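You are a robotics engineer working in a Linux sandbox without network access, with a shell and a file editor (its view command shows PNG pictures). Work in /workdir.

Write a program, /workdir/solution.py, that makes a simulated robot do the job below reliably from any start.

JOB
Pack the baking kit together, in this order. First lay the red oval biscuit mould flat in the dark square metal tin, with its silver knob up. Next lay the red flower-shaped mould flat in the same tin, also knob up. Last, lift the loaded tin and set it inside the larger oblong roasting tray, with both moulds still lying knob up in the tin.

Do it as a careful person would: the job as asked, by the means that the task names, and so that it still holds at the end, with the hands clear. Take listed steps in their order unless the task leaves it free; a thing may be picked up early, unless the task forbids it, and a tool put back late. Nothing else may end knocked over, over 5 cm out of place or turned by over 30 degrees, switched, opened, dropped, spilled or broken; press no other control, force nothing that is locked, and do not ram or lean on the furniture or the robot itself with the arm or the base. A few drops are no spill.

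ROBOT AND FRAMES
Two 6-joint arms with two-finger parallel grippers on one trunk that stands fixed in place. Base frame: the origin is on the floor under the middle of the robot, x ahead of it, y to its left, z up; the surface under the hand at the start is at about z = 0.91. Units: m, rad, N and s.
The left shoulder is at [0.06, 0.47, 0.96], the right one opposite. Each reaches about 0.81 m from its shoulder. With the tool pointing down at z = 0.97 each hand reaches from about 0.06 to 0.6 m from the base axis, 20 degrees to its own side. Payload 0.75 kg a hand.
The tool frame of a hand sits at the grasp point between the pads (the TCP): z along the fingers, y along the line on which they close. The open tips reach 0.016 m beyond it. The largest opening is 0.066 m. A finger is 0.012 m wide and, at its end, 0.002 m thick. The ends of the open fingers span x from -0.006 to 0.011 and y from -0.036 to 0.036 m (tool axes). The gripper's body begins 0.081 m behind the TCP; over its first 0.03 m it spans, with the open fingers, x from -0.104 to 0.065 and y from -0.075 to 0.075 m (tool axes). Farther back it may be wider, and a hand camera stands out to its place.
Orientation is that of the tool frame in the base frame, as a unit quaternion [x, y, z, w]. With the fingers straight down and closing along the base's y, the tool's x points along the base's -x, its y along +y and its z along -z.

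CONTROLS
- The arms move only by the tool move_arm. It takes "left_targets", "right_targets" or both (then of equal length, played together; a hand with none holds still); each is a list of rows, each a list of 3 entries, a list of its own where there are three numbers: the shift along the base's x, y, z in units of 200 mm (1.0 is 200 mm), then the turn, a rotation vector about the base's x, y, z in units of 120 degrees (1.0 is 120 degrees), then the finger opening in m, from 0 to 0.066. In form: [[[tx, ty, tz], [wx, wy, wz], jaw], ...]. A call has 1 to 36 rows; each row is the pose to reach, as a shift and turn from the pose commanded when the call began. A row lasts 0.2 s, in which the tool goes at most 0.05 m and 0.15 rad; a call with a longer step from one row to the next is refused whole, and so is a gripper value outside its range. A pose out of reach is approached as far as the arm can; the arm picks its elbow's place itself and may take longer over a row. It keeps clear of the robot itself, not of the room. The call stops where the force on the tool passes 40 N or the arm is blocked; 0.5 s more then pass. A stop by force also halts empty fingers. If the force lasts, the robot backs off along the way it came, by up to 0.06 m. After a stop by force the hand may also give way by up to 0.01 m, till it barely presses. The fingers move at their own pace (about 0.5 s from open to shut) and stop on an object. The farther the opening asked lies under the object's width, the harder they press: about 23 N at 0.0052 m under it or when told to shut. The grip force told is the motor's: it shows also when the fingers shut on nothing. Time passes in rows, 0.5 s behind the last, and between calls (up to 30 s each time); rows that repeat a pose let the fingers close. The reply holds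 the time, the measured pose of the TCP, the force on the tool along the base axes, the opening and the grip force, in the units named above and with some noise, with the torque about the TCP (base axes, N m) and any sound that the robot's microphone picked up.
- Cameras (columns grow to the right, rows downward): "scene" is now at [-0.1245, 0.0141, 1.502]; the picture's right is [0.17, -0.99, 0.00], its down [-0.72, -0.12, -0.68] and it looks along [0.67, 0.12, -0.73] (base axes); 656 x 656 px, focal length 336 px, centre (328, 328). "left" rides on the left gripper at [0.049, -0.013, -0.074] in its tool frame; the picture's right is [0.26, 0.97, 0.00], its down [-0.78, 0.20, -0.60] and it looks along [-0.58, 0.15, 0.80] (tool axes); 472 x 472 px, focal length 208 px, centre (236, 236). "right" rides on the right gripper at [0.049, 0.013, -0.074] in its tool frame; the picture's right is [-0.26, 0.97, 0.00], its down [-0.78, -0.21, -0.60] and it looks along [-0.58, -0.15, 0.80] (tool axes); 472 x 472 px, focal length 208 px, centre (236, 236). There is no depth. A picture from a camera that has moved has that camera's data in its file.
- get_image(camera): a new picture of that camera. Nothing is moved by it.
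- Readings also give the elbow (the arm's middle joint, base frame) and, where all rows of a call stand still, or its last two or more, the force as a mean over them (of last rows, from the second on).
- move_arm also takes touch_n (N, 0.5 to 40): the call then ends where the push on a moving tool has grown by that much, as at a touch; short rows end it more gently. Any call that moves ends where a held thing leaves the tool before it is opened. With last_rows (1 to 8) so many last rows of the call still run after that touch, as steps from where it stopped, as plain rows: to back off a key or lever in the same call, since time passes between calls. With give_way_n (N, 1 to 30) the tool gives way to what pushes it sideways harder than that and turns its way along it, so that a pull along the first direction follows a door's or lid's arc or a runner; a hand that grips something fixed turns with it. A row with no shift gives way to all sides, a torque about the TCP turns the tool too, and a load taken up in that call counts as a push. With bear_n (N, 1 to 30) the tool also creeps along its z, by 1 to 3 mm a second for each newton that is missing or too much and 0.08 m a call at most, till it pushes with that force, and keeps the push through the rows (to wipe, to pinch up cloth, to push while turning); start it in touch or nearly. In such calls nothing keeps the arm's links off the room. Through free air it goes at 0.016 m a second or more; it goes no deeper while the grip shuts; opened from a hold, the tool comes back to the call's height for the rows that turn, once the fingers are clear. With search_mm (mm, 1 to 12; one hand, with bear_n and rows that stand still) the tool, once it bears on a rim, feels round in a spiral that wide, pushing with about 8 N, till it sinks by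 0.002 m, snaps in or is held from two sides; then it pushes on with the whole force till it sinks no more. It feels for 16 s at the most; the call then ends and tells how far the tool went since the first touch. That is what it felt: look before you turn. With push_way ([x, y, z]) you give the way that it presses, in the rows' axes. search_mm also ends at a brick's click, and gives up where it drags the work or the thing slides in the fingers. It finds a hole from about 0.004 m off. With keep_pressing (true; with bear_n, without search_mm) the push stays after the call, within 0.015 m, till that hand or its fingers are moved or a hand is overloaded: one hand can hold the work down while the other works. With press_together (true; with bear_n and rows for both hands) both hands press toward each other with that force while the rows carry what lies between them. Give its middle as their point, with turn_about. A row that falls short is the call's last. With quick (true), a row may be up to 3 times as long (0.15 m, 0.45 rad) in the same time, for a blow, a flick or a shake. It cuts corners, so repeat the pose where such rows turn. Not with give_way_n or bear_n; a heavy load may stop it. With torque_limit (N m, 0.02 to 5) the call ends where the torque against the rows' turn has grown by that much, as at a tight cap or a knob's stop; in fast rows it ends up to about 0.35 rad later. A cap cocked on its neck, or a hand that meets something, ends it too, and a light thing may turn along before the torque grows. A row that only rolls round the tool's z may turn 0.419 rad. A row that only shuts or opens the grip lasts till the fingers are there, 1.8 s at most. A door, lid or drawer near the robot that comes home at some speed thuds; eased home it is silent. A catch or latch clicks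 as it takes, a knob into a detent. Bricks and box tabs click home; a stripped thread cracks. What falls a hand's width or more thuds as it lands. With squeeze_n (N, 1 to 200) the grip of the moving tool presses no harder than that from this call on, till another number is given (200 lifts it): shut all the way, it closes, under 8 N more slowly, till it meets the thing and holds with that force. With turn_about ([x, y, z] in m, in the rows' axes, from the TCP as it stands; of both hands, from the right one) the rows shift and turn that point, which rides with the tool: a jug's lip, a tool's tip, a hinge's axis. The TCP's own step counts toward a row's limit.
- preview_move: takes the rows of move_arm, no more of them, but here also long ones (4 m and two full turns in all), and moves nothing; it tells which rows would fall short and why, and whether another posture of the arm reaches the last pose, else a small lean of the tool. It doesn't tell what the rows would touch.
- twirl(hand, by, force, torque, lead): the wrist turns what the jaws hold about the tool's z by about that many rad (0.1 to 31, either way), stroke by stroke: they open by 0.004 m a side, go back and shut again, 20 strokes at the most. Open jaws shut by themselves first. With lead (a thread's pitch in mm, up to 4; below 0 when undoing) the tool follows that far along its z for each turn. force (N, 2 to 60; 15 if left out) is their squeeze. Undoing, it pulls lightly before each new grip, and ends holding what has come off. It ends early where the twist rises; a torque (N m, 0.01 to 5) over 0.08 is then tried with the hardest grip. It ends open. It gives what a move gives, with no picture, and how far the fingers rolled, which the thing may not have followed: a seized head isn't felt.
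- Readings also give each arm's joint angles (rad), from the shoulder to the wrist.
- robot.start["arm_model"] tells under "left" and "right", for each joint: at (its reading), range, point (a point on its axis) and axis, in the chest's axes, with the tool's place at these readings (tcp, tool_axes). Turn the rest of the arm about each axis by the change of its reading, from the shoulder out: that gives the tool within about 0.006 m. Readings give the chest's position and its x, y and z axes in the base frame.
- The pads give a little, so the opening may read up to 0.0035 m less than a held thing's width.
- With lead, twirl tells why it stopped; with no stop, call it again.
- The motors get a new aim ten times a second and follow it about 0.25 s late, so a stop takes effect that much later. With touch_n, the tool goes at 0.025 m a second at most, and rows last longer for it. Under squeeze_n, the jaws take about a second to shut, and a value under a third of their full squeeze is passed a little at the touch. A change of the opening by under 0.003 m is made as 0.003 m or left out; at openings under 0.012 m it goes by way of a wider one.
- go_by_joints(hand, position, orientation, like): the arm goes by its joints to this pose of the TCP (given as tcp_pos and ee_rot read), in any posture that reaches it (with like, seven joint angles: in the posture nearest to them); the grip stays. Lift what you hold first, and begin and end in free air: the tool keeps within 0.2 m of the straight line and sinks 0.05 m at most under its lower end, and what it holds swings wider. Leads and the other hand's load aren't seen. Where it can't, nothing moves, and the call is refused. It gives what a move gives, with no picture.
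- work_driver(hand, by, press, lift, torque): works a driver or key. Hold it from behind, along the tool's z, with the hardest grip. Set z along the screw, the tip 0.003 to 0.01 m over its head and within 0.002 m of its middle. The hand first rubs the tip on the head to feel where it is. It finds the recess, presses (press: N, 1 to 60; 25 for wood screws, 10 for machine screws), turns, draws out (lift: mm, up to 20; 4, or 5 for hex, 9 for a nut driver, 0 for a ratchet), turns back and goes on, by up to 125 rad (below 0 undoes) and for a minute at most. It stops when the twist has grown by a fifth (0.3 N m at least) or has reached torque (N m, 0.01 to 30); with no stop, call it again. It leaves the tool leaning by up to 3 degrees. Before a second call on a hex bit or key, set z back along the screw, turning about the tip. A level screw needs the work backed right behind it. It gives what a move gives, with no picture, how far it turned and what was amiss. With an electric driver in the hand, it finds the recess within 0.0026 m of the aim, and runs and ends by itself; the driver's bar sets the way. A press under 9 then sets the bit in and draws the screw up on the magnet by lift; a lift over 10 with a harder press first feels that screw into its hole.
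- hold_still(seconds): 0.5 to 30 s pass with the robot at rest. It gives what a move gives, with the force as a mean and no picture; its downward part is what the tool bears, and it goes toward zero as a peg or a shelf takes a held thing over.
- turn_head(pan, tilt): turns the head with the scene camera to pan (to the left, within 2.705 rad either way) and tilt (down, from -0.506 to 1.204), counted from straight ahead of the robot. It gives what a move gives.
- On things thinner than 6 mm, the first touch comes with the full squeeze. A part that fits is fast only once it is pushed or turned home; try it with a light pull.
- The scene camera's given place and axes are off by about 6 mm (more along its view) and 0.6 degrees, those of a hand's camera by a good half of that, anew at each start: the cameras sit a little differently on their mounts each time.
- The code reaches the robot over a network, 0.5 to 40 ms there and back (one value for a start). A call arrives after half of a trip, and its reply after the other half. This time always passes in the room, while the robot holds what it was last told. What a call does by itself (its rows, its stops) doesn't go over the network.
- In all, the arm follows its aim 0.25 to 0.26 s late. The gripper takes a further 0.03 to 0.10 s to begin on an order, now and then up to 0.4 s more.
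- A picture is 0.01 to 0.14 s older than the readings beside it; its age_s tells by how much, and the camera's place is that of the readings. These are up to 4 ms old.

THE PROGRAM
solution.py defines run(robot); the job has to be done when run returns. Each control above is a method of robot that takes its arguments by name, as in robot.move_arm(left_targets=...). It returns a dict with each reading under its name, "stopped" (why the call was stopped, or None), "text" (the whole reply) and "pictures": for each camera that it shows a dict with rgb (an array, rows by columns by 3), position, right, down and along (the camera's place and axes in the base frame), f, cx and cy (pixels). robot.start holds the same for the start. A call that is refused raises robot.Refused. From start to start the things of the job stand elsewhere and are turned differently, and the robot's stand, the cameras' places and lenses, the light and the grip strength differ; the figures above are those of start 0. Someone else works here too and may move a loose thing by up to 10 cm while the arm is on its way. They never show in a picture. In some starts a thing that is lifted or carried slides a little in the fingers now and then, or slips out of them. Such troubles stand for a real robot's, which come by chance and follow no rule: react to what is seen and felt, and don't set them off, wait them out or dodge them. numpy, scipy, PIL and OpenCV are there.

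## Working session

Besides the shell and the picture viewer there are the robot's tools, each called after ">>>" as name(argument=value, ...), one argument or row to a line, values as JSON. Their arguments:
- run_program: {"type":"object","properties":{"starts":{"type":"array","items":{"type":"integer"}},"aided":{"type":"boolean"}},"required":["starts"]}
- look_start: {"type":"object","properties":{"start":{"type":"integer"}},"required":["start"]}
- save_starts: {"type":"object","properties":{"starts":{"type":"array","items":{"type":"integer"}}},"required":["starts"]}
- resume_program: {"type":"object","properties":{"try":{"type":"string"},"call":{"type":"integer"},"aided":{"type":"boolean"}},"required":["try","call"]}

Start 0 reads:
time_s: 0.0
left_tcp_pos: [0.2816, 0.0723, 1.1113]
left_ee_rot: [0.0, 1.0, 0.004, -0.003]
left_contact_force: [-0.7, 1.0, -1.5]
left_moment: [0.04, 0.01, -0.03]
left_finger_gap: 0.0661
left_grasp_force: 0.0
left_joint angles: [1.063, 0.412, 0.0, 0.82, 0.0, 1.922, 1.061]
left_elbow: [0.145, 0.3171, 1.2109]
right_tcp_pos: [0.3012, -0.1868, 1.1116]
right_ee_rot: [-0.001, 1.0, -0.004, -0.004]
right_contact_force: [0.1, 0.9, 0.9]
right_moment: [-0.06, 0.0, -0.06]
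right_finger_gap: 0.0661
right_grasp_force: 0.0
right_joint angles: [0.866, 0.066, 0.0, 1.316, 0.0, 1.77, 0.864]
right_elbow: [0.111, -0.4098, 1.2549]
chest position: [-0.0, -0.0, 0.96]
chest axes: [[1.0, 0.0, 0.0], [0.0, 1.0, 0.0], [0.0, 0.0, 1.0]]
head pan, tilt: [0.169, 0.82]
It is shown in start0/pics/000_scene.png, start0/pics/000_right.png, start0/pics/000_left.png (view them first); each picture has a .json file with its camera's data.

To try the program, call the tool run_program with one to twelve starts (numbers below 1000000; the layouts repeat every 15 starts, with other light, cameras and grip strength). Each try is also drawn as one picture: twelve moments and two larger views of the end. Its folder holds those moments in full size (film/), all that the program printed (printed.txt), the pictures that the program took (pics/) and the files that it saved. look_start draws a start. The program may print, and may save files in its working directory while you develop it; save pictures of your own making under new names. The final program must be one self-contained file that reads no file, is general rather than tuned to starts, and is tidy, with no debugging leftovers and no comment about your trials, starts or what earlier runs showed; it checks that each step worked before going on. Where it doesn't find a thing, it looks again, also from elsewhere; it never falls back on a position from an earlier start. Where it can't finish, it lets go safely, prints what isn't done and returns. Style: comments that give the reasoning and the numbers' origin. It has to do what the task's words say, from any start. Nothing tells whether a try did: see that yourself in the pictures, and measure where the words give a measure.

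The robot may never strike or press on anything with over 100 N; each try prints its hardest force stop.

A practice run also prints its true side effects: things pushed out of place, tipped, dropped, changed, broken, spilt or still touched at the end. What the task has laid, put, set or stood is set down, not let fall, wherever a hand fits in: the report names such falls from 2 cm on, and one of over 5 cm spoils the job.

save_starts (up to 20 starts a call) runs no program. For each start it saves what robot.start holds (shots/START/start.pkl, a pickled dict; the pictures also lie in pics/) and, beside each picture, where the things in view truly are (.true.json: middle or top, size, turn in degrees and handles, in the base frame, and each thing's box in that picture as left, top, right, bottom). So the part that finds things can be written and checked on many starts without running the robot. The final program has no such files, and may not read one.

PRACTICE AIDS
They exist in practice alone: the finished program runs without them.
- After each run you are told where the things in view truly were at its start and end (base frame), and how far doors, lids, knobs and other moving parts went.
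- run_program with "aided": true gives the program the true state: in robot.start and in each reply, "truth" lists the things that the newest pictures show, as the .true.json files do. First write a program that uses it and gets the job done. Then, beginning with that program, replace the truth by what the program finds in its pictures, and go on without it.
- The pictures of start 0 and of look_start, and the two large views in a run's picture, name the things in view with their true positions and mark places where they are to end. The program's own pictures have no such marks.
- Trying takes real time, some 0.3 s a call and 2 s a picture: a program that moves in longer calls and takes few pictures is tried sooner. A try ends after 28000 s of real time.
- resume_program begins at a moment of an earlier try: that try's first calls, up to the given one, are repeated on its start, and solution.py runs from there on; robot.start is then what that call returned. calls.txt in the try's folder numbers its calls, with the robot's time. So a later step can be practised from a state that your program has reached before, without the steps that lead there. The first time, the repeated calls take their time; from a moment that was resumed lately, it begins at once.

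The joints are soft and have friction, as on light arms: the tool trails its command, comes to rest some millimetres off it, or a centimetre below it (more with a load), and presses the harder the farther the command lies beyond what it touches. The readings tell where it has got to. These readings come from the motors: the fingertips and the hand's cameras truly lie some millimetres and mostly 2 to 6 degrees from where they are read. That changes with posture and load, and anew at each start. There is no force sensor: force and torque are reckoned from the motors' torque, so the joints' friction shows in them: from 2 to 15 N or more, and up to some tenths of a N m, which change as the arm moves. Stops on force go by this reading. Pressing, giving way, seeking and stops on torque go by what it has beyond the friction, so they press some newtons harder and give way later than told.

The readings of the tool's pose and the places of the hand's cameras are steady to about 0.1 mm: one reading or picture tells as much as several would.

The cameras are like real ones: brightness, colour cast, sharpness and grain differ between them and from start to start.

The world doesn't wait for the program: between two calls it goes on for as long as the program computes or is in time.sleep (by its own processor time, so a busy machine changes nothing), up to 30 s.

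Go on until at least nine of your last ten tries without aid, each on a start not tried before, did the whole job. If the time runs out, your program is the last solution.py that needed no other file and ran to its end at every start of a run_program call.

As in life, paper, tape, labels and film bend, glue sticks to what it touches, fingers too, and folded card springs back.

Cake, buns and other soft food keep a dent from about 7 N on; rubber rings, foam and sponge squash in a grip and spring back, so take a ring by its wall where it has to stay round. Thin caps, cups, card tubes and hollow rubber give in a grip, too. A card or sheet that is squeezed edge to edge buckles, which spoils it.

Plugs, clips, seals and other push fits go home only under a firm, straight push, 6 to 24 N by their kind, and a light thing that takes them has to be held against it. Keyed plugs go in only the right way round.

```bash
cd /workdir; ls -laR . | head -50; cat start0/pics/*.json; nproc; python3 -V
```

```text
.:
total 16
drwxr-xr-x  4 agent agent 4096 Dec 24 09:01 .
drwxr-xr-x 22 root  root  4096 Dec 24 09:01 ..
drwxr-xr-x  2 agent agent 4096 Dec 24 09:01 pics
drwxr-xr-x  3 agent agent 4096 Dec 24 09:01 start0

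./pics:
total 8
drwxr-xr-x 2 agent agent 4096 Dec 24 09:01 .
drwxr-xr-x 4 agent agent 4096 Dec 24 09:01 ..

./start0:
total 12
drwxr-xr-x 3 agent agent 4096 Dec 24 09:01 .
drwxr-xr-x 4 agent agent 4096 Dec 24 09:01 ..
drwxr-xr-x 2 agent agent 4096 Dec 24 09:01 pics

./start0/pics:
total 1160
drwxr-xr-x 2 agent agent   4096 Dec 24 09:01 .
drwxr-xr-x 3 agent agent   4096 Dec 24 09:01 ..
-rw-r--r-- 1 agent agent    198 Jan  1  1970 000_left.json
-rw-r--r-- 1 agent agent 333847 Jan  1  1970 000_left.png
-rw-r--r-- 1 agent agent    196 Jan  1  1970 000_right.json
-rw-r--r-- 1 agent agent 265026 Jan  1  1970 000_right.png
-rw-r--r-- 1 agent agent    198 Jan  1  1970 000_scene.json
-rw-r--r-- 1 agent agent 561755 Jan  1  1970 000_scene.png
{"position": [0.2336, 0.0585, 1.1854], "right": [-0.2547, 0.9669, 0.0096], "down": [0.7792, 0.1993, 0.5941], "along": [0.5726, 0.1589, -0.8043], "f": 207.8, "cx": 236.0, "cy": 236.0, "age_s": 0.048}{"position": [0.2533, -0.1734, 1.1854], "right": [0.2559, 0.9667, -0.01], "down": [0.78, -0.2003, 0.5927], "along": [0.571, -0.1595, -0.8053], "f": 207.8, "cx": 236.0, "cy": 236.0, "age_s": 0.044}{"position": [-0.1245, 0.0141, 1.502], "right": [0.1687, -0.9857, 0.0], "down": [-0.7207, -0.1233, -0.6822], "along": [0.6725, 0.1151, -0.7311], "f": 335.8, "cx": 328.0, "cy": 328.0, "age_s": 0.035}2
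Python 3.13.15
```

View /workdir/start0/pics/000_scene.png

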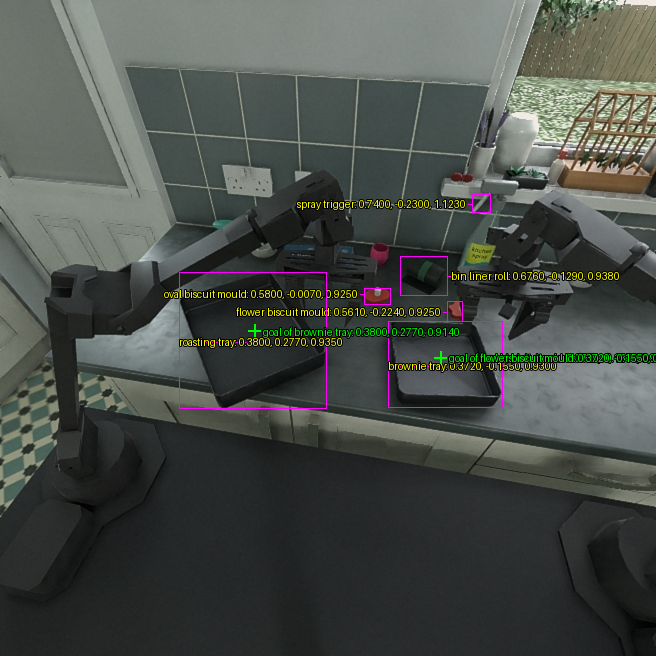

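View /workdir/start0/pics/000_right.png

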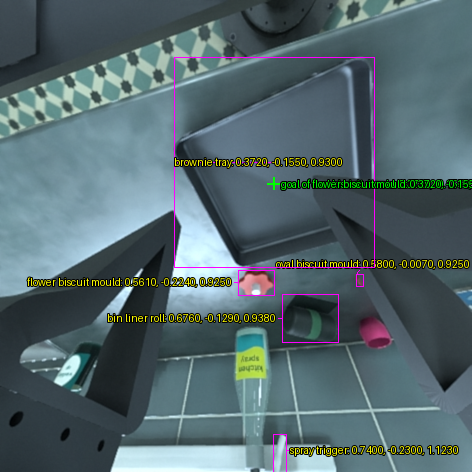

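View /workdir/start0/pics/000_left.png

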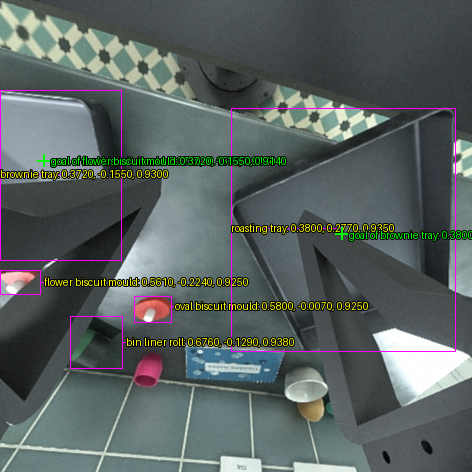

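>>> save_starts(
  starts=[0,1,2,3,4,5,6,7,8,9,10,11,12,13,14,15,16,17,18,19],
)

```text
shots/0: start.pkl, pics/000_scene.true.json, pics/000_right.true.json, pics/000_left.true.json
shots/1: start.pkl, pics/000_scene.true.json, pics/000_right.true.json, pics/000_left.true.json
shots/2: start.pkl, pics/000_scene.true.json, pics/000_right.true.json, pics/000_left.true.json
shots/3: start.pkl, pics/000_scene.true.json, pics/000_right.true.json, pics/000_left.true.json
shots/4: start.pkl, pics/000_scene.true.json, pics/000_right.true.json, pics/000_left.true.json
shots/5: start.pkl, pics/000_scene.true.json, pics/000_right.true.json, pics/000_left.true.json
shots/6: start.pkl, pics/000_scene.true.json, pics/000_right.true.json, pics/000_left.true.json
shots/7: start.pkl, pics/000_scene.true.json, pics/000_right.true.json, pics/000_left.true.json
shots/8: start.pkl, pics/000_scene.true.json, pics/000_right.true.json, pics/000_left.true.json
shots/9: start.pkl, pics/000_scene.true.json, pics/000_right.true.json, pics/000_left.true.json
shots/10: start.pkl, pics/000_scene.true.json, pics/000_right.true.json, pics/000_left.true.json
shots/11: start.pkl, pics/000_scene.true.json, pics/000_right.true.json, pics/000_left.true.json
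shots/12: start.pkl, pics/000_scene.true.json, pics/000_right.true.json, pics/000_left.true.json
shots/13: start.pkl, pics/000_scene.true.json, pics/000_right.true.json, pics/000_left.true.json
shots/14: start.pkl, pics/000_scene.true.json, pics/000_right.true.json, pics/000_left.true.json
shots/15: start.pkl, pics/000_scene.true.json, pics/000_right.true.json, pics/000_left.true.json
shots/16: start.pkl, pics/000_scene.true.json, pics/000_right.true.json, pics/000_left.true.json
shots/17: start.pkl, pics/000_scene.true.json, pics/000_right.true.json, pics/000_left.true.json
shots/18: start.pkl, pics/000_scene.true.json, pics/000_right.true.json, pics/000_left.true.json
shots/19: start.pkl, pics/000_scene.true.json, pics/000_right.true.json, pics/000_left.true.json
```

```bash
cd /workdir; ls shots/0/pics; cat shots/0/pics/000_scene.true.json; echo; python3 -c "
import pickle
d=pickle.load(open('shots/0/start.pkl','rb'))
for k,v in d.items():
    if k!='pictures': print(k,repr(v))
print({k:{a:(b if a!='rgb' else b.shape) for a,b in v.items()} for k,v in d['pictures'].items()})
"
python3 -c "
import json
for s in range(20):
    d=json.load(open(f'shots/{s}/pics/000_scene.true.json'))
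    print(s,d if s==1 else '')
"; pip list 2>/dev/null
```

```text
000_left.json
000_left.png
000_left.true.json
000_right.json
000_right.png
000_right.true.json
000_scene.json
000_scene.png
000_scene.true.json
{"time_s": 0.0, "things": [{"name": "oval biscuit mould", "centre": [0.58, -0.007, 0.925], "size": [0.07, 0.05, 0.03], "yaw": 123.0, "tilt": 0, "foot_top_z": [0.91, 0.94], "box": [364, 288, 390, 304]}, {"name": "brownie tray", "top": [0.372, -0.155, 0.914], "size": [0.194, 0.194], "yaw": -82.0}, {"name": "flower biscuit mould", "centre": [0.561, -0.224, 0.925], "size": [0.068, 0.059, 0.03], "yaw": 77.0, "tilt": 0, "foot_top_z": [0.91, 0.94], "box": [447, 301, 462, 321]}, {"name": "brownie tray", "centre": [0.372, -0.155, 0.93], "size": [0.2, 0.2, 0.04], "yaw": -82.0, "tilt": 0, "foot_top_z": [0.91, 0.95], "box": [388, 321, 502, 407]}, {"name": "roasting tray", "top": [0.38, 0.277, 0.914], "size": [0.314, 0.234], "yaw": 39.0}, {"name": "roasting tray", "centre": [0.38, 0.277, 0.935], "size": [0.32, 0.24, 0.05], "yaw": 39.0, "tilt": 0, "foot_top_z": [0.91, 0.96], "box": [179, 272, 326, 408]}, {"name": "bin liner roll", "centre": [0.676, -0.129, 0.938], "size": [0.1, 0.078, 0.056], "yaw": -122.0, "tilt": 0, "foot_top_z": [0.91, 0.966], "box": [400, 256, 447, 295]}, {"name": "spray trigger", "centre": [0.74, -0.23, 1.123], "handles": [[0.74, -0.224, 1.11]], "moves": "turns", "axis": [-1.0, 0.0, 0.0], "pivot": [0.74, -0.239, 1.15], "now": -0.0, "shut_open": [0.0, 22.0], "box": [472, 194, 490, 212]}]}
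stopped None
text 'time_s: 0.0\nleft_tcp_pos: [0.2816, 0.0723, 1.1113]\nleft_ee_rot: [0.0, 1.0, 0.004, -0.003]\nleft_contact_force: [-0.7, 1.0, -1.5]\nleft_moment: [0.04, 0.01, -0.03]\nleft_finger_gap: 0.0661\nleft_grasp_force: 0.0\nleft_joint angles: [1.063, 0.412, 0.0, 0.82, 0.0, 1.922, 1.061]\nleft_elbow: [0.145, 0.3171, 1.2109]\nright_tcp_pos: [0.3012, -0.1868, 1.1116]\nright_ee_rot: [-0.001, 1.0, -0.004, -0.004]\nright_contact_force: [0.1, 0.9, 0.9]\nright_moment: [-0.06, 0.0, -0.06]\nright_finger_gap: 0.0661\nright_grasp_force: 0.0\nright_joint angles: [0.866, 0.066, 0.0, 1.316, 0.0, 1.77, 0.864]\nright_elbow: [0.111, -0.4098, 1.2549]\nchest position: [-0.0, -0.0, 0.96]\nchest axes: [[1.0, 0.0, 0.0], [0.0, 1.0, 0.0], [0.0, 0.0, 1.0]]\nhead pan, tilt: [0.169, 0.82]'
time_s 0.0
left_tcp_pos [0.2816, 0.0723, 1.1113]
left_ee_rot [0.0, 1.0, 0.004, -0.003]
left_contact_force [-0.7, 1.0, -1.5]
left_moment [0.04, 0.01, -0.03]
left_finger_gap 0.0661
left_grasp_force 0.0
left_joint angles [1.063, 0.412, 0.0, 0.82, 0.0, 1.922, 1.061]
left_elbow [0.145, 0.3171, 1.2109]
right_tcp_pos [0.3012, -0.1868, 1.1116]
right_ee_rot [-0.001, 1.0, -0.004, -0.004]
right_contact_force [0.1, 0.9, 0.9]
right_moment [-0.06, 0.0, -0.06]
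right_finger_gap 0.0661
right_grasp_force 0.0
right_joint angles [0.866, 0.066, 0.0, 1.316, 0.0, 1.77, 0.864]
right_elbow [0.111, -0.4098, 1.2549]
chest position [-0.0, -0.0, 0.96]
chest axes [[1.0, 0.0, 0.0], [0.0, 1.0, 0.0], [0.0, 0.0, 1.0]]
head pan, tilt [0.169, 0.82]
arm_model {'left': {'at': [1.06273, 0.41137, 0.0, 0.81961, 0.00052, 1.92143, 1.06168], 'range': [[-3.05433, 3.05433], [-1.81514, 1.22173], [0.0, 0.0], [0.03491, 3.10669], [-3.05433, 3.05433], [-1.8326, 2.19911], [-3.05433, 3.05433]], 'point': [[0.06, 0.47, -0.048], [0.06, 0.47, 0.0], [0.06, 0.47, 0.0], [0.1449, 0.3175, 0.2511], [0.2367, 0.1527, 0.3178], [0.2825, 0.0704, 0.3511], [0.2819, 0.0713, 0.2464]], 'axis': [[0.0, 0.0, -1.0], [0.8737, 0.4865, 0.0], [0.0, 0.0, 0.0], [0.8737, 0.4865, 0.0], [-0.4587, 0.8237, -0.3333], [0.8738, 0.4863, -0.0006], [0.0057, -0.0091, 0.9999]], 'slides': [False, False, False, False, False, False, False], 'tcp': [0.2815, 0.0722, 0.1514], 'tool_axes': [[-1.0, 0.0004, 0.0049], [0.0004, 1.0, 0.0091], [-0.0049, 0.0091, -0.9999]]}, 'right': {'at': [0.86499, 0.06667, 0.0, 1.3165, 0.0007, 1.76959, 0.86341], 'range': [[-3.05433, 3.05433], [-1.81514, 1.22173], [0.0, 0.0], [0.03491, 3.10669], [-3.05433, 3.05433], [-1.8326, 2.19911], [-3.05433, 3.05433]], 'point': [[0.06, -0.47, -0.0481], [0.06, -0.47, 0.0], [0.06, -0.47, 0.0], [0.1115, -0.4096, 0.2954], [0.2389, -0.26, 0.3327], [0.3026, -0.1853, 0.3514], [0.3018, -0.1861, 0.2466]], 'axis': [[0.0, 0.0, 1.0], [-0.7611, 0.6486, 0.0], [0.0, 0.0, 0.0], [-0.7611, 0.6486, 0.0], [0.6372, 0.7478, 0.1866], [-0.7612, 0.6485, 0.0007], [-0.0077, -0.0079, -0.9999]], 'slides': [False, False, False, False, False, False, False], 'tcp': [0.3012, -0.1868, 0.1516], 'tool_axes': [[-1.0, -0.001, 0.0069], [-0.001, 1.0, -0.0079], [-0.0069, -0.0079, -0.9999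]]}}
{'scene': {'position': array([-0.1245,  0.0141,  1.502 ]), 'right': array([ 0.1687, -0.9857,  0.    ]), 'down': array([-0.7207, -0.1233, -0.6822]), 'along': array([ 0.6725,  0.1151, -0.7311]), 'f': 335.8, 'cx': 328.0, 'cy': 328.0, 'age_s': 0.035, 'rgb': (656, 656, 3)}, 'right': {'position': array([ 0.2533, -0.1734,  1.1854]), 'right': array([ 0.2559,  0.9667, -0.01  ]), 'down': array([ 0.78  , -0.2003,  0.5927]), 'along': array([ 0.571 , -0.1595, -0.8053]), 'f': 207.8, 'cx': 236.0, 'cy': 236.0, 'age_s': 0.044, 'rgb': (472, 472, 3)}, 'left': {'position': array([0.2336, 0.0585, 1.1854]), 'right': array([-0.2547,  0.9669,  0.0096]), 'down': array([0.7792, 0.1993, 0.5941]), 'along': array([ 0.5726,  0.1589, -0.8043]), 'f': 207.8, 'cx': 236.0, 'cy': 236.0, 'age_s': 0.048, 'rgb': (472, 472, 3)}}
0 
1 {'time_s': 0.0, 'things': [{'name': 'oval biscuit mould', 'centre': [0.569, -0.071, 0.925], 'size': [0.07, 0.05, 0.03], 'yaw': 107.0, 'tilt': 0, 'foot_top_z': [0.91, 0.94], 'box': [339, 282, 359, 295]}, {'name': 'brownie tray', 'top': [0.324, -0.232, 0.914], 'size': [0.194, 0.194], 'yaw': 170.0}, {'name': 'flower biscuit mould', 'centre': [0.553, -0.386, 0.925], 'size': [0.068, 0.059, 0.03], 'yaw': 163.0, 'tilt': 0, 'foot_top_z': [0.91, 0.94], 'box': [434, 283, 453, 298]}, {'name': 'brownie tray', 'centre': [0.324, -0.232, 0.93], 'size': [0.2, 0.2, 0.04], 'yaw': 170.0, 'tilt': 0, 'foot_top_z': [0.91, 0.95], 'box': [375, 308, 460, 380]}, {'name': 'roasting tray', 'top': [0.373, 0.105, 0.914], 'size': [0.314, 0.234], 'yaw': 96.0}, {'name': 'spray trigger', 'centre': [0.74, -0.28, 1.123], 'handles': [[0.74, -0.274, 1.11]], 'moves': 'turns', 'axis': [-1.0, 0.0, 0.0], 'pivot': [0.74, -0.289, 1.15], 'now': -0.0, 'shut_open': [0.0, 22.0], 'box': [407, 196, 419, 212]}, {'name': 'gate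 key', 'centre': [0.705, 0.386, 0.911], 'size': [0.058, 0.018, 0.003], 'yaw': -125.0, 'tilt': 0, 'foot_top_z': [0.91, 0.913], 'box': [220, 265, 232, 271]}, {'name': 'kitchen spray bottle', 'centre': [0.74, -0.313, 1.044], 'size': [0.092, 0.05, 0.268], 'yaw': -90.0, 'tilt': 0, 'foot_top_z': [0.91, 1.178], 'box': [401, 184, 439, 263]}, {'name': 'bin liner roll', 'centre': [0.676, -0.179, 0.938], 'size': [0.1, 0.078, 0.056], 'yaw': -122.0, 'tilt': 0, 'foot_top_z': [0.91, 0.966], 'box': [360, 252, 394, 280]}, {'name': 'shed key', 'centre': [0.731, 0.459, 0.911], 'size': [0.058, 0.018, 0.003], 'yaw': -70.0, 'tilt': 0, 'foot_top_z': [0.91, 0.913], 'box': [201, 262, 217, 267]}, {'name': 'small white bowl', 'centre': [0.72, 0.298, 0.933], 'size': [0.094, 0.089, 0.046], 'yaw': -90.0, 'tilt': 0, 'foot_top_z': [0.91, 0.956], 'box': [234, 248, 260, 269]}, {'name': 'roasting tray', 'centre': [0.373, 0.105, 0.935], 'size': [0.32, 0.24, 0.05], 'yaw': 96.0, 'tilt': 0, 'foot_top_z': [0.91, 0.96], 'box': [227, 291, 355, 374]}, {'name': 'dog brush', 'centre': [0.8, 0.44, 0.935], 'size': [0.11, 0.05, 0.051], 'yaw': -96.0, 'tilt': 0, 'foot_top_z': [0.91, 0.961], 'box': [202, 242, 230, 257]}, {'name': 'window top drawer', 'centre': [0.452, -0.589, 0.768], 'handles': [[0.23, -0.589, 0.791]], 'moves': 'slides', 'axis': [-1.0, 0.0, 0.0], 'now': 0.0, 'shut_open': [0.0, 0.42], 'box': [436, 377, 623, 400]}, {'name': 'back door socket left switch', 'centre': [0.831, 0.373, 1.109], 'handles': [[0.828, 0.373, 1.109]], 'moves': 'turns', 'axis': [0.0, -1.0, 0.0], 'pivot': [0.834, 0.373, 1.108], 'now': -9.0, 'shut_open': [-9.0, 9.0]}, {'name': 'back door socket right switch', 'centre': [0.831, 0.355, 1.109], 'handles': [[0.828, 0.355, 1.109]], 'moves': 'turns', 'axis': [0.0, -1.0, 0.0], 'pivot': [0.834,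 0.355, 1.108], 'now': -9.0, 'shut_open': [-9.0, 9.0]}]}
2 
3 
4 
5 
6 
7 
8 
9 
10 
11 
12 
13 
14 
15 
16 
17 
18 
19 
```

```bash
cd /workdir; cat > summ.py <<'E'
import json,pickle,glob
for s in range(20):
    T={}
    for c in ('scene','left','right'):
        for t in json.load(open(f'shots/{s}/pics/000_{c}.true.json'))['things']:
            if 'centre' in t: T[t['name']]=t
    d=pickle.load(open(f'shots/{s}/start.pkl','rb'))
    print(s,'L',d['left_tcp_pos'],'R',d['right_tcp_pos'],d['head pan, tilt'],d['pictures']['scene']['position'],d['pictures']['scene']['f'],d['pictures']['left']['f'],d['pictures']['right']['f'],d['chest position'])
    for n in ('oval biscuit mould','flower biscuit mould','brownie tray','roasting tray'):
        t=T.pop(n,None)
        print('    ',n,(t['centre'],t['size'],t['yaw']) if t else None)
    print('      ',[(n,t['centre'][:2]) for n,t in T.items() if 'size' in t])
E
python3 summ.py
python3 -c "
from PIL import Image
for k in range(4):
    im=Image.new('RGB',(1312,1312))
    for i in range(4):
        im.paste(Image.open(f'shots/{k*4+i}/pics/000_scene.png'),(656*(i%2),656*(i//2)))
    im.save(f'/tmp/m{k}.png')
import cv2,scipy,numpy;print(cv2.__version__,scipy.__version__,numpy.__version__)
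"
```

```text
0 L [0.2816, 0.0723, 1.1113] R [0.3012, -0.1868, 1.1116] [0.169, 0.82] [-0.1245  0.0141  1.502 ] 335.8 207.8 207.8 [-0.0, -0.0, 0.96]
     oval biscuit mould ([0.58, -0.007, 0.925], [0.07, 0.05, 0.03], 123.0)
     flower biscuit mould ([0.561, -0.224, 0.925], [0.068, 0.059, 0.03], 77.0)
     brownie tray ([0.372, -0.155, 0.93], [0.2, 0.2, 0.04], -82.0)
     roasting tray ([0.38, 0.277, 0.935], [0.32, 0.24, 0.05], 39.0)
       [('bin liner roll', [0.676, -0.129])]
1 L [0.3968, 0.4706, 1.1082] R [0.3716, -0.3288, 1.1122] [-0.009, 0.833] [-1.240e-01 -7.000e-04  1.501e+00] 260.8 207.8 207.8 [0.0, 0.0001, 0.96]
     oval biscuit mould ([0.569, -0.071, 0.925], [0.07, 0.05, 0.03], 107.0)
     flower biscuit mould ([0.553, -0.386, 0.925], [0.068, 0.059, 0.03], 163.0)
     brownie tray ([0.324, -0.232, 0.93], [0.2, 0.2, 0.04], 170.0)
     roasting tray ([0.373, 0.105, 0.935], [0.32, 0.24, 0.05], 96.0)
       [('gate key', [0.705, 0.386]), ('kitchen spray bottle', [0.74, -0.313]), ('bin liner roll', [0.676, -0.179]), ('shed key', [0.731, 0.459]), ('small white bowl', [0.72, 0.298]), ('dog brush', [0.8, 0.44])]
2 L [0.2862, 0.0519, 1.1095] R [0.296, -0.2961, 1.1496] [-0.075, 0.672] [-0.1166 -0.0067  1.5148] 288.3 207.8 207.8 [0.0, 0.0, 0.96]
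     oval biscuit mould ([0.598, -0.168, 0.925], [0.07, 0.05, 0.03], 179.0)
     flower biscuit mould ([0.653, -0.336, 0.925], [0.068, 0.059, 0.03], 123.0)
     brownie tray ([0.388, -0.277, 0.93], [0.2, 0.2, 0.04], -49.0)
     roasting tray ([0.463, 0.165, 0.935], [0.32, 0.24, 0.05], 148.0)
       []
3 L [0.2848, 0.0551, 1.1109] R [0.2943, -0.1969, 1.1117] [-0.024, 0.969] [-0.132  -0.0018  1.4902] 246.2 207.8 207.8 [0.0002, 0.0001, 0.96]
     oval biscuit mould ([0.552, -0.141, 0.925], [0.07, 0.05, 0.03], -3.0)
     flower biscuit mould ([0.535, -0.26, 0.925], [0.068, 0.059, 0.03], -156.0)
     brownie tray ([0.373, -0.213, 0.93], [0.2, 0.2, 0.04], 179.0)
     roasting tray ([0.438, 0.081, 0.935], [0.32, 0.24, 0.05], -171.0)
       [('bin liner roll', [0.676, -0.179])]
4 L [0.397, 0.4705, 1.1079] R [0.3569, -0.3861, 1.1126] [-0.187, 0.654] [-0.1174 -0.0169  1.5164] 272.1 207.8 207.8 [0.0002, -0.0001, 0.9599]
     oval biscuit mould ([0.537, -0.173, 0.925], [0.07, 0.05, 0.03], -98.0)
     flower biscuit mould ([0.556, -0.373, 0.925], [0.068, 0.059, 0.03], -103.0)
     brownie tray ([0.382, -0.37, 0.93], [0.2, 0.2, 0.04], 100.0)
     roasting tray ([0.425, 0.07, 0.935], [0.32, 0.24, 0.05], 178.0)
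       [('gate key', [0.705, 0.336]), ('shed key', [0.731, 0.409]), ('kitchen spray bottle', [0.74, -0.363]), ('bin liner roll', [0.676, -0.229]), ('small white bowl', [0.72, 0.248]), ('dog brush', [0.8, 0.39])]
5 L [0.2837, 0.061, 1.1096] R [0.297, -0.1936, 1.1119] [-0.105, 0.974] [-0.1328 -0.0078  1.4898] 304.5 207.8 207.8 [-0.0001, 0.0001, 0.9599]
     oval biscuit mould ([0.543, -0.116, 0.925], [0.07, 0.05, 0.03], -106.0)
     flower biscuit mould ([0.555, -0.224, 0.925], [0.068, 0.059, 0.03], 4.0)
     brownie tray ([0.364, -0.268, 0.93], [0.2, 0.2, 0.04], 24.0)
     roasting tray ([0.421, 0.105, 0.935], [0.32, 0.24, 0.05], -90.0)
       [('bin liner roll', [0.676, -0.229])]
6 L [0.3967, 0.4695, 1.1089] R [0.3911, -0.3951, 1.1126] [-0.044, 0.944] [-0.1306 -0.0033  1.492 ] 280.4 207.8 207.8 [-0.0001, 0.0, 0.96]
     oval biscuit mould ([0.478, -0.124, 0.925], [0.07, 0.05, 0.03], -170.0)
     flower biscuit mould ([0.514, -0.34, 0.925], [0.068, 0.059, 0.03], -9.0)
     brownie tray ([0.311, -0.266, 0.93], [0.2, 0.2, 0.04], -88.0)
     roasting tray ([0.405, 0.207, 0.935], [0.32, 0.24, 0.05], 12.0)
       [('kitchen spray bottle', [0.74, -0.313]), ('gate key', [0.705, 0.386]), ('shed key', [0.731, 0.459]), ('bin liner roll', [0.676, -0.179]), ('small white bowl', [0.72, 0.298]), ('dog brush', [0.8, 0.44])]
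7 L [0.3964, 0.4692, 1.1071] R [0.3165, -0.274, 1.1125] [-0.248, 0.785] [-0.1242 -0.021   1.5049] 280.2 207.8 207.8 [-0.0001, -0.0, 0.96]
     oval biscuit mould ([0.541, -0.158, 0.925], [0.07, 0.05, 0.03], -63.0)
     flower biscuit mould ([0.523, -0.327, 0.925], [0.068, 0.059, 0.03], -26.0)
     brownie tray ([0.342, -0.264, 0.93], [0.2, 0.2, 0.04], -176.0)
     roasting tray ([0.441, 0.063, 0.935], [0.32, 0.24, 0.05], 19.0)
       [('gate key', [0.705, 0.336]), ('shed key', [0.731, 0.409]), ('bin liner roll', [0.676, -0.229]), ('small white bowl', [0.72, 0.248]), ('dog brush', [0.8, 0.39]), ('kitchen spray bottle', [0.74, -0.363])]
8 L [0.3002, 0.4703, 1.149] R [0.341, -0.3491, 1.1531] [-0.239, 0.969] [-0.1342 -0.0177  1.4902] 318.2 207.8 207.8 [0.0, 0.0002, 0.96]
     oval biscuit mould ([0.558, -0.259, 0.925], [0.07, 0.05, 0.03], 69.0)
     flower biscuit mould ([0.564, -0.405, 0.925], [0.068, 0.059, 0.03], -34.0)
     brownie tray ([0.376, -0.302, 0.93], [0.2, 0.2, 0.04], -70.0)
     roasting tray None
       [('kitchen spray bottle', [0.74, -0.363]), ('bin liner roll', [0.676, -0.229])]
9 L [0.2878, 0.0407, 1.1103] R [0.3595, -0.3475, 1.1123] [-0.072, 0.977] [-0.1329 -0.0053  1.4895] 286.8 207.8 207.8 [0.0, -0.0, 0.96]
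     oval biscuit mould ([0.553, -0.147, 0.925], [0.07, 0.05, 0.03], 112.0)
     flower biscuit mould ([0.547, -0.297, 0.925], [0.068, 0.059, 0.03], 86.0)
     brownie tray ([0.38, -0.265, 0.93], [0.2, 0.2, 0.04], 86.0)
     roasting tray ([0.373, 0.178, 0.935], [0.32, 0.24, 0.05], -92.0)
       [('kitchen spray bottle', [0.74, -0.313]), ('bin liner roll', [0.676, -0.179])]
10 L [0.3972, 0.4702, 1.109] R [0.3579, -0.3847, 1.1128] [-0.117, 0.897] [-0.1281 -0.0092  1.4958] 258.4 207.8 207.8 [-0.0, 0.0001, 0.9599]
     oval biscuit mould ([0.552, -0.148, 0.925], [0.07, 0.05, 0.03], -8.0)
     flower biscuit mould ([0.537, -0.317, 0.925], [0.068, 0.059, 0.03], 23.0)
     brownie tray ([0.331, -0.254, 0.93], [0.2, 0.2, 0.04], 166.0)
     roasting tray ([0.367, 0.089, 0.935], [0.32, 0.24, 0.05], -84.0)
       [('gate key', [0.705, 0.386]), ('shed key', [0.731, 0.459]), ('kitchen spray bottle', [0.74, -0.313]), ('small white bowl', [0.72, 0.298]), ('bin liner roll', [0.676, -0.179]), ('dog brush', [0.8, 0.44])]
11 L [0.2884, 0.0372, 1.1115] R [0.2774, -0.2208, 1.1625] [0.016, 1.028] [-1.3610e-01  1.1000e-03  1.4858e+00] 259.5 207.8 207.8 [0.0, -0.0001, 0.9601]
     oval biscuit mould ([0.521, -0.095, 0.925], [0.07, 0.05, 0.03], -159.0)
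     flower biscuit mould ([0.513, -0.407, 0.925], [0.068, 0.059, 0.03], 28.0)
     brownie tray ([0.328, -0.188, 0.93], [0.2, 0.2, 0.04], -158.0)
     roasting tray ([0.394, 0.162, 0.935], [0.32, 0.24, 0.05], 109.0)
       []
12 L [0.3965, 0.4705, 1.1073] R [0.3162, -0.274, 1.1122] [-0.082, 0.801] [-0.1227 -0.0068  1.5036] 339.1 207.8 207.8 [0.0, -0.0, 0.9599]
     oval biscuit mould ([0.557, -0.149, 0.925], [0.07, 0.05, 0.03], 130.0)
     flower biscuit mould ([0.575, -0.412, 0.925], [0.068, 0.059, 0.03], -107.0)
     brownie tray ([0.384, -0.316, 0.93], [0.2, 0.2, 0.04], -2.0)
     roasting tray ([0.415, 0.118, 0.935], [0.32, 0.24, 0.05], 51.0)
       [('gate key', [0.705, 0.336]), ('shed key', [0.731, 0.409]), ('bin liner roll', [0.676, -0.229]), ('small white bowl', [0.72, 0.248]), ('dog brush', [0.8, 0.39]), ('kitchen spray bottle', [0.74, -0.363])]
13 L [0.2704, 0.1056, 1.111] R [0.2975, -0.1917, 1.1119] [-0.005, 0.728] [-1.1880e-01 -4.0000e-04  1.5098e+00] 274.5 207.8 207.8 [-0.0, 0.0001, 0.96]
     oval biscuit mould ([0.572, 0.017, 0.925], [0.07, 0.05, 0.03], -109.0)
     flower biscuit mould ([0.592, -0.252, 0.925], [0.068, 0.059, 0.03], -102.0)
     brownie tray ([0.43, -0.159, 0.93], [0.2, 0.2, 0.04], -172.0)
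     roasting tray ([0.33, 0.169, 0.935], [0.32, 0.24, 0.05], 91.0)
       [('bin liner roll', [0.676, -0.129])]
14 L [0.2868, 0.0445, 1.1103] R [0.3132, -0.2778, 1.1124] [-0.07, 0.887] [-0.1273 -0.0055  1.4965] 324.9 207.8 207.8 [-0.0, 0.0001, 0.9601]
     oval biscuit mould ([0.55, -0.13, 0.925], [0.07, 0.05, 0.03], -90.0)
     flower biscuit mould ([0.545, -0.278, 0.925], [0.068, 0.059, 0.03], 108.0)
     brownie tray ([0.341, -0.184, 0.93], [0.2, 0.2, 0.04], 63.0)
     roasting tray ([0.452, 0.154, 0.935], [0.32, 0.24, 0.05], -81.0)
       [('bin liner roll', [0.676, -0.179]), ('kitchen spray bottle', [0.74, -0.313])]
15 L [0.2749, 0.0937, 1.1117] R [0.2715, -0.1017, 1.1108] [0.168, 0.846] [-0.1259  0.0136  1.4997] 328.2 207.8 207.8 [0.0001, -0.0, 0.9601]
     oval biscuit mould ([0.58, -0.007, 0.925], [0.07, 0.05, 0.03], 123.0)
     flower biscuit mould ([0.561, -0.224, 0.925], [0.068, 0.059, 0.03], 77.0)
     brownie tray ([0.372, -0.155, 0.93], [0.2, 0.2, 0.04], -82.0)
     roasting tray ([0.38, 0.277, 0.935], [0.32, 0.24, 0.05], 39.0)
       [('bin liner roll', [0.676, -0.129])]
16 L [0.2876, 0.043, 1.1103] R [0.3077, -0.284, 1.1128] [-0.079, 0.941] [-0.1305 -0.0061  1.4923] 332.9 207.8 207.8 [0.0, 0.0002, 0.9601]
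     oval biscuit mould ([0.569, -0.071, 0.925], [0.07, 0.05, 0.03], 107.0)
     flower biscuit mould ([0.553, -0.386, 0.925], [0.068, 0.059, 0.03], 163.0)
     brownie tray ([0.324, -0.232, 0.93], [0.2, 0.2, 0.04], 170.0)
     roasting tray ([0.373, 0.105, 0.935], [0.32, 0.24, 0.05], 96.0)
       [('bin liner roll', [0.676, -0.179]), ('kitchen spray bottle', [0.74, -0.313])]
17 L [0.2867, 0.0485, 1.1097] R [0.3143, -0.2772, 1.1127] [-0.077, 0.874] [-0.1266 -0.0062  1.4974] 305.1 207.8 207.8 [0.0001, -0.0, 0.9598]
     oval biscuit mould ([0.598, -0.168, 0.925], [0.07, 0.05, 0.03], 179.0)
     flower biscuit mould ([0.653, -0.336, 0.925], [0.068, 0.059, 0.03], 123.0)
     brownie tray ([0.388, -0.277, 0.93], [0.2, 0.2, 0.04], -49.0)
     roasting tray ([0.463, 0.165, 0.935], [0.32, 0.24, 0.05], 148.0)
       []
18 L [0.2886, 0.0336, 1.1123] R [0.3999, -0.3888, 1.1121] [-0.222, 0.948] [-0.1326 -0.0167  1.4917] 263.9 207.8 207.8 [0.0, -0.0001, 0.9601]
     oval biscuit mould ([0.552, -0.141, 0.925], [0.07, 0.05, 0.03], -3.0)
     flower biscuit mould ([0.535, -0.26, 0.925], [0.068, 0.059, 0.03], -156.0)
     brownie tray ([0.373, -0.213, 0.93], [0.2, 0.2, 0.04], 178.0)
     roasting tray ([0.438, 0.081, 0.935], [0.32, 0.24, 0.05], -171.0)
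       [('kitchen spray bottle', [0.74, -0.313]), ('bin liner roll', [0.676, -0.179]), ('succulent tray', [0.835, -0.393]), ('hand soap bottle', [0.75, -0.62])]
19 L [0.3007, 0.4704, 1.1574] R [0.2928, -0.2994, 1.1614] [-0.182, 0.712] [-0.1196 -0.0159  1.5112] 280.0 207.8 207.8 [0.0001, 0.0002, 0.9602]
     oval biscuit mould ([0.537, -0.173, 0.925], [0.07, 0.05, 0.03], -98.0)
     flower biscuit mould ([0.556, -0.373, 0.925], [0.068, 0.059, 0.03], -103.0)
     brownie tray ([0.382, -0.37, 0.93], [0.2, 0.2, 0.04], 100.0)
     roasting tray None
       []
4.12.0 1.16.1 2.3.5
```

View /tmp/m0.png

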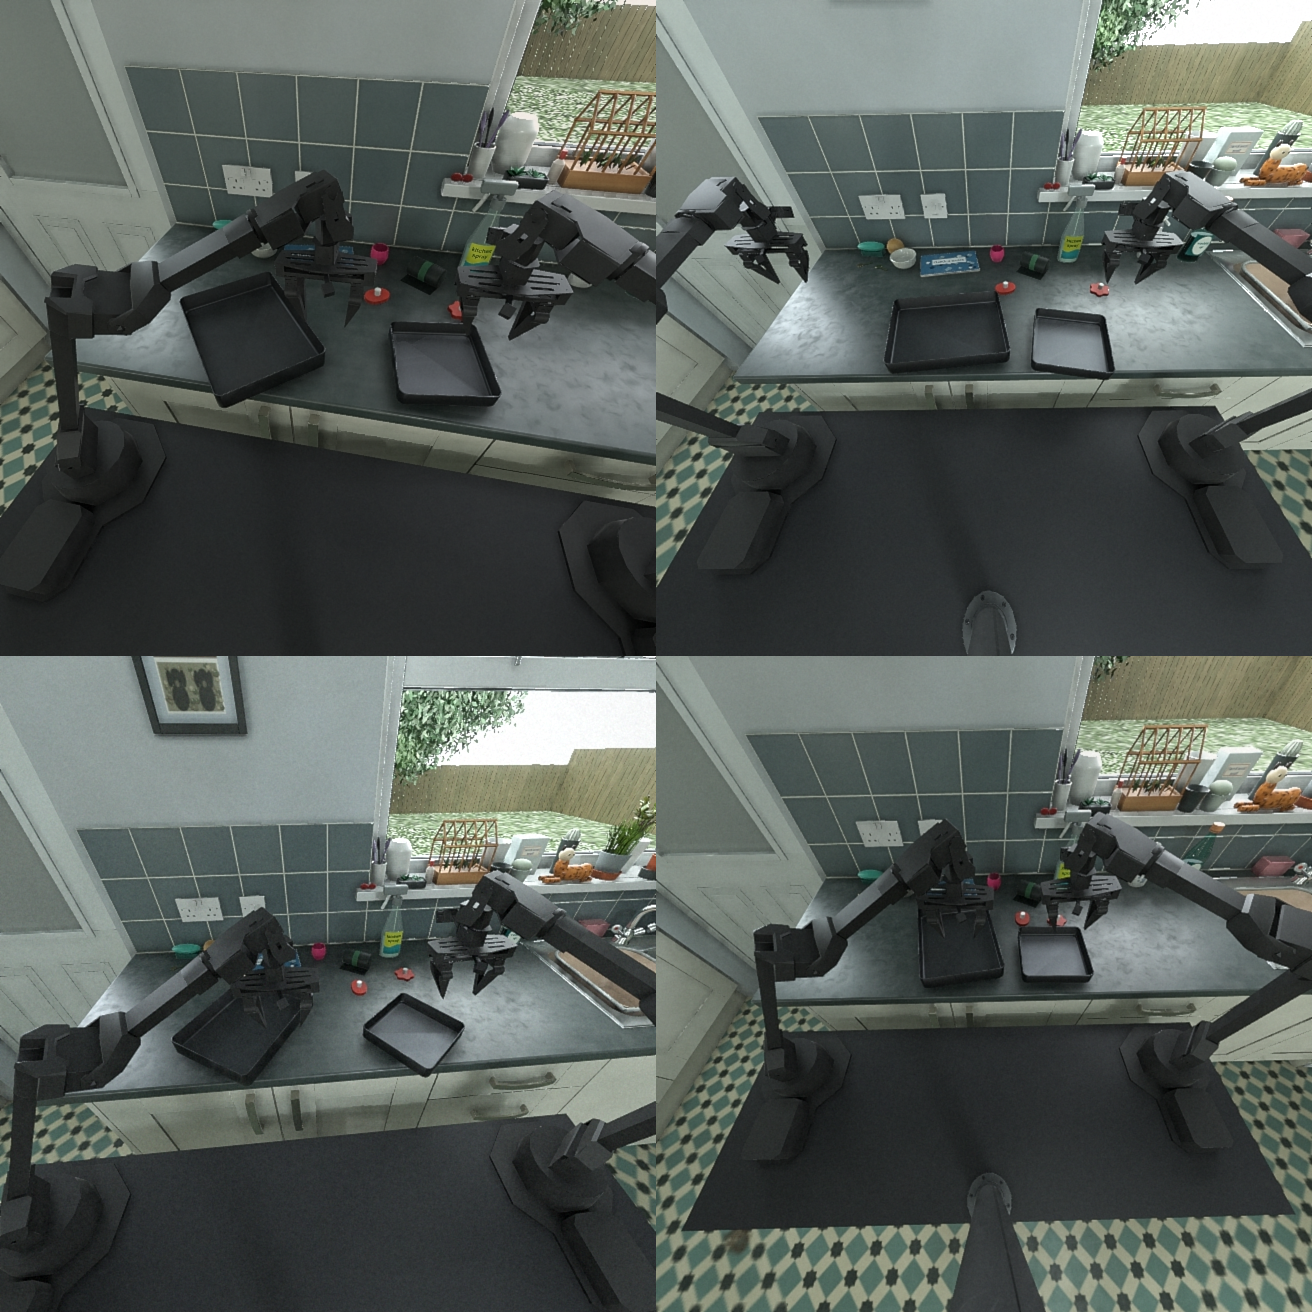

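View /tmp/m1.png

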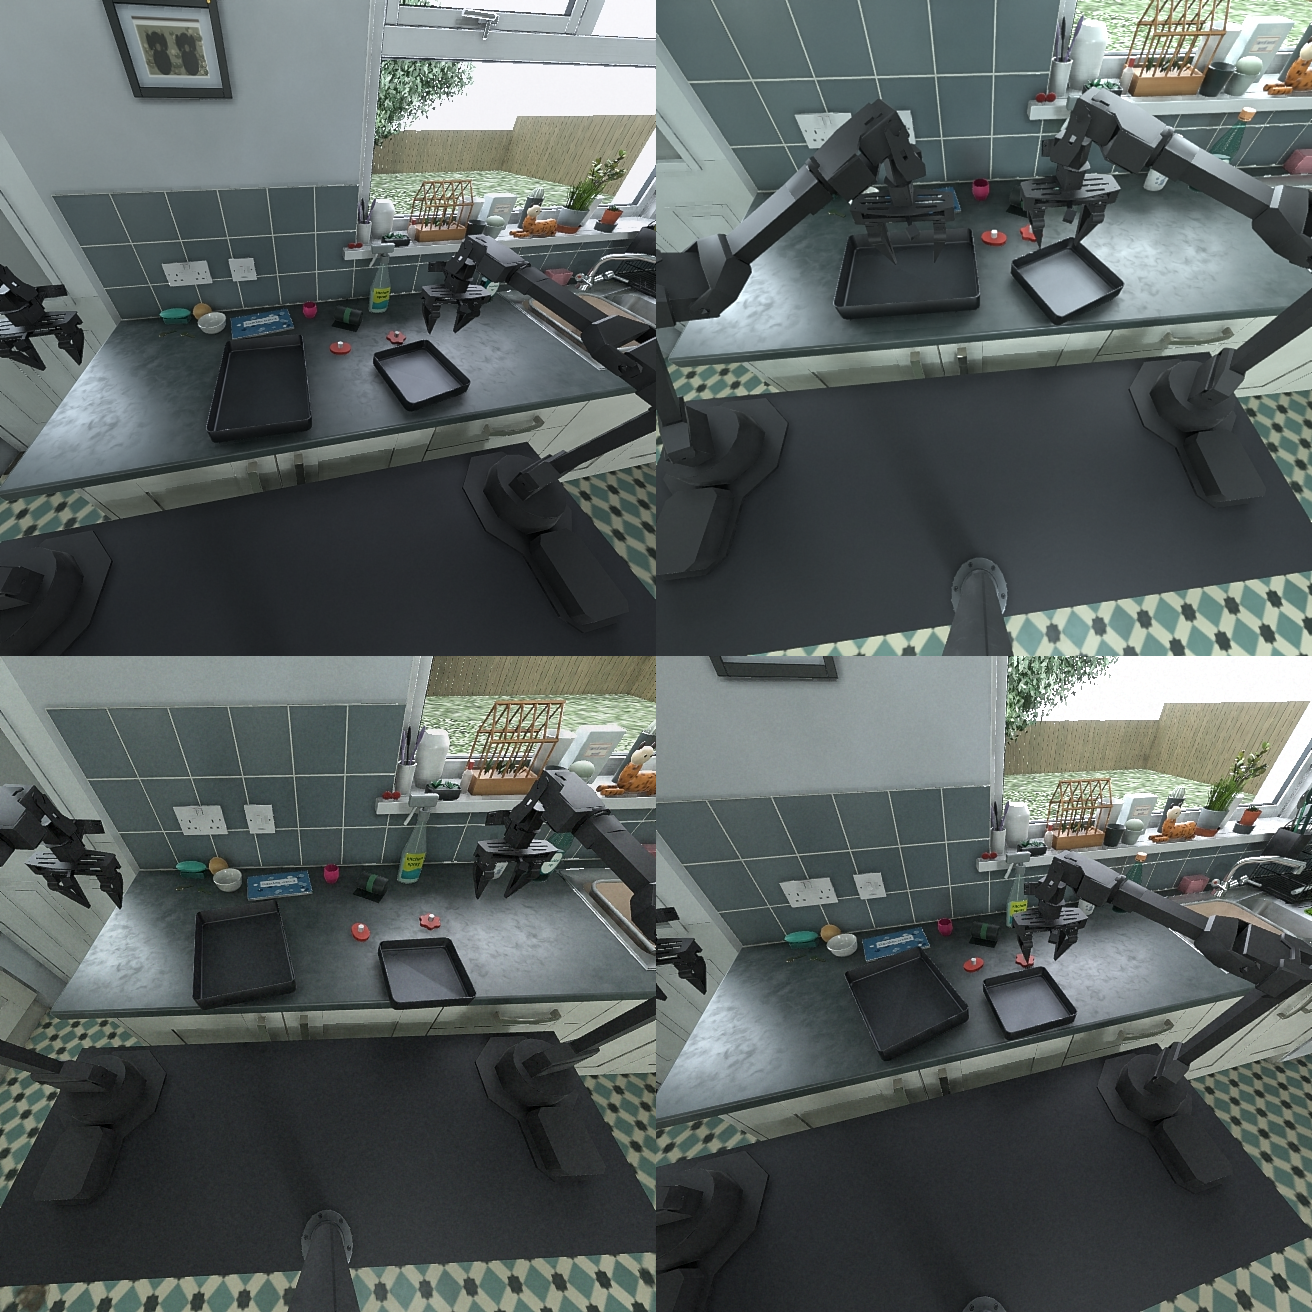

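```bash
cd /workdir; python3 -c "
from PIL import Image
im=Image.new('RGB',(1416,944))
for i,s in enumerate([1,4,6,9,10,18]):
    im.paste(Image.open(f'shots/{s}/pics/000_right.png'),(472*(i%3),472*(i//3)))
im.save('/tmp/a.png')
Image.open('shots/6/pics/000_scene.png').crop((180,100,600,370)).resize((1260,810),Image.BICUBIC).save('/tmp/b.png')
"
```

```text
(no output)
```

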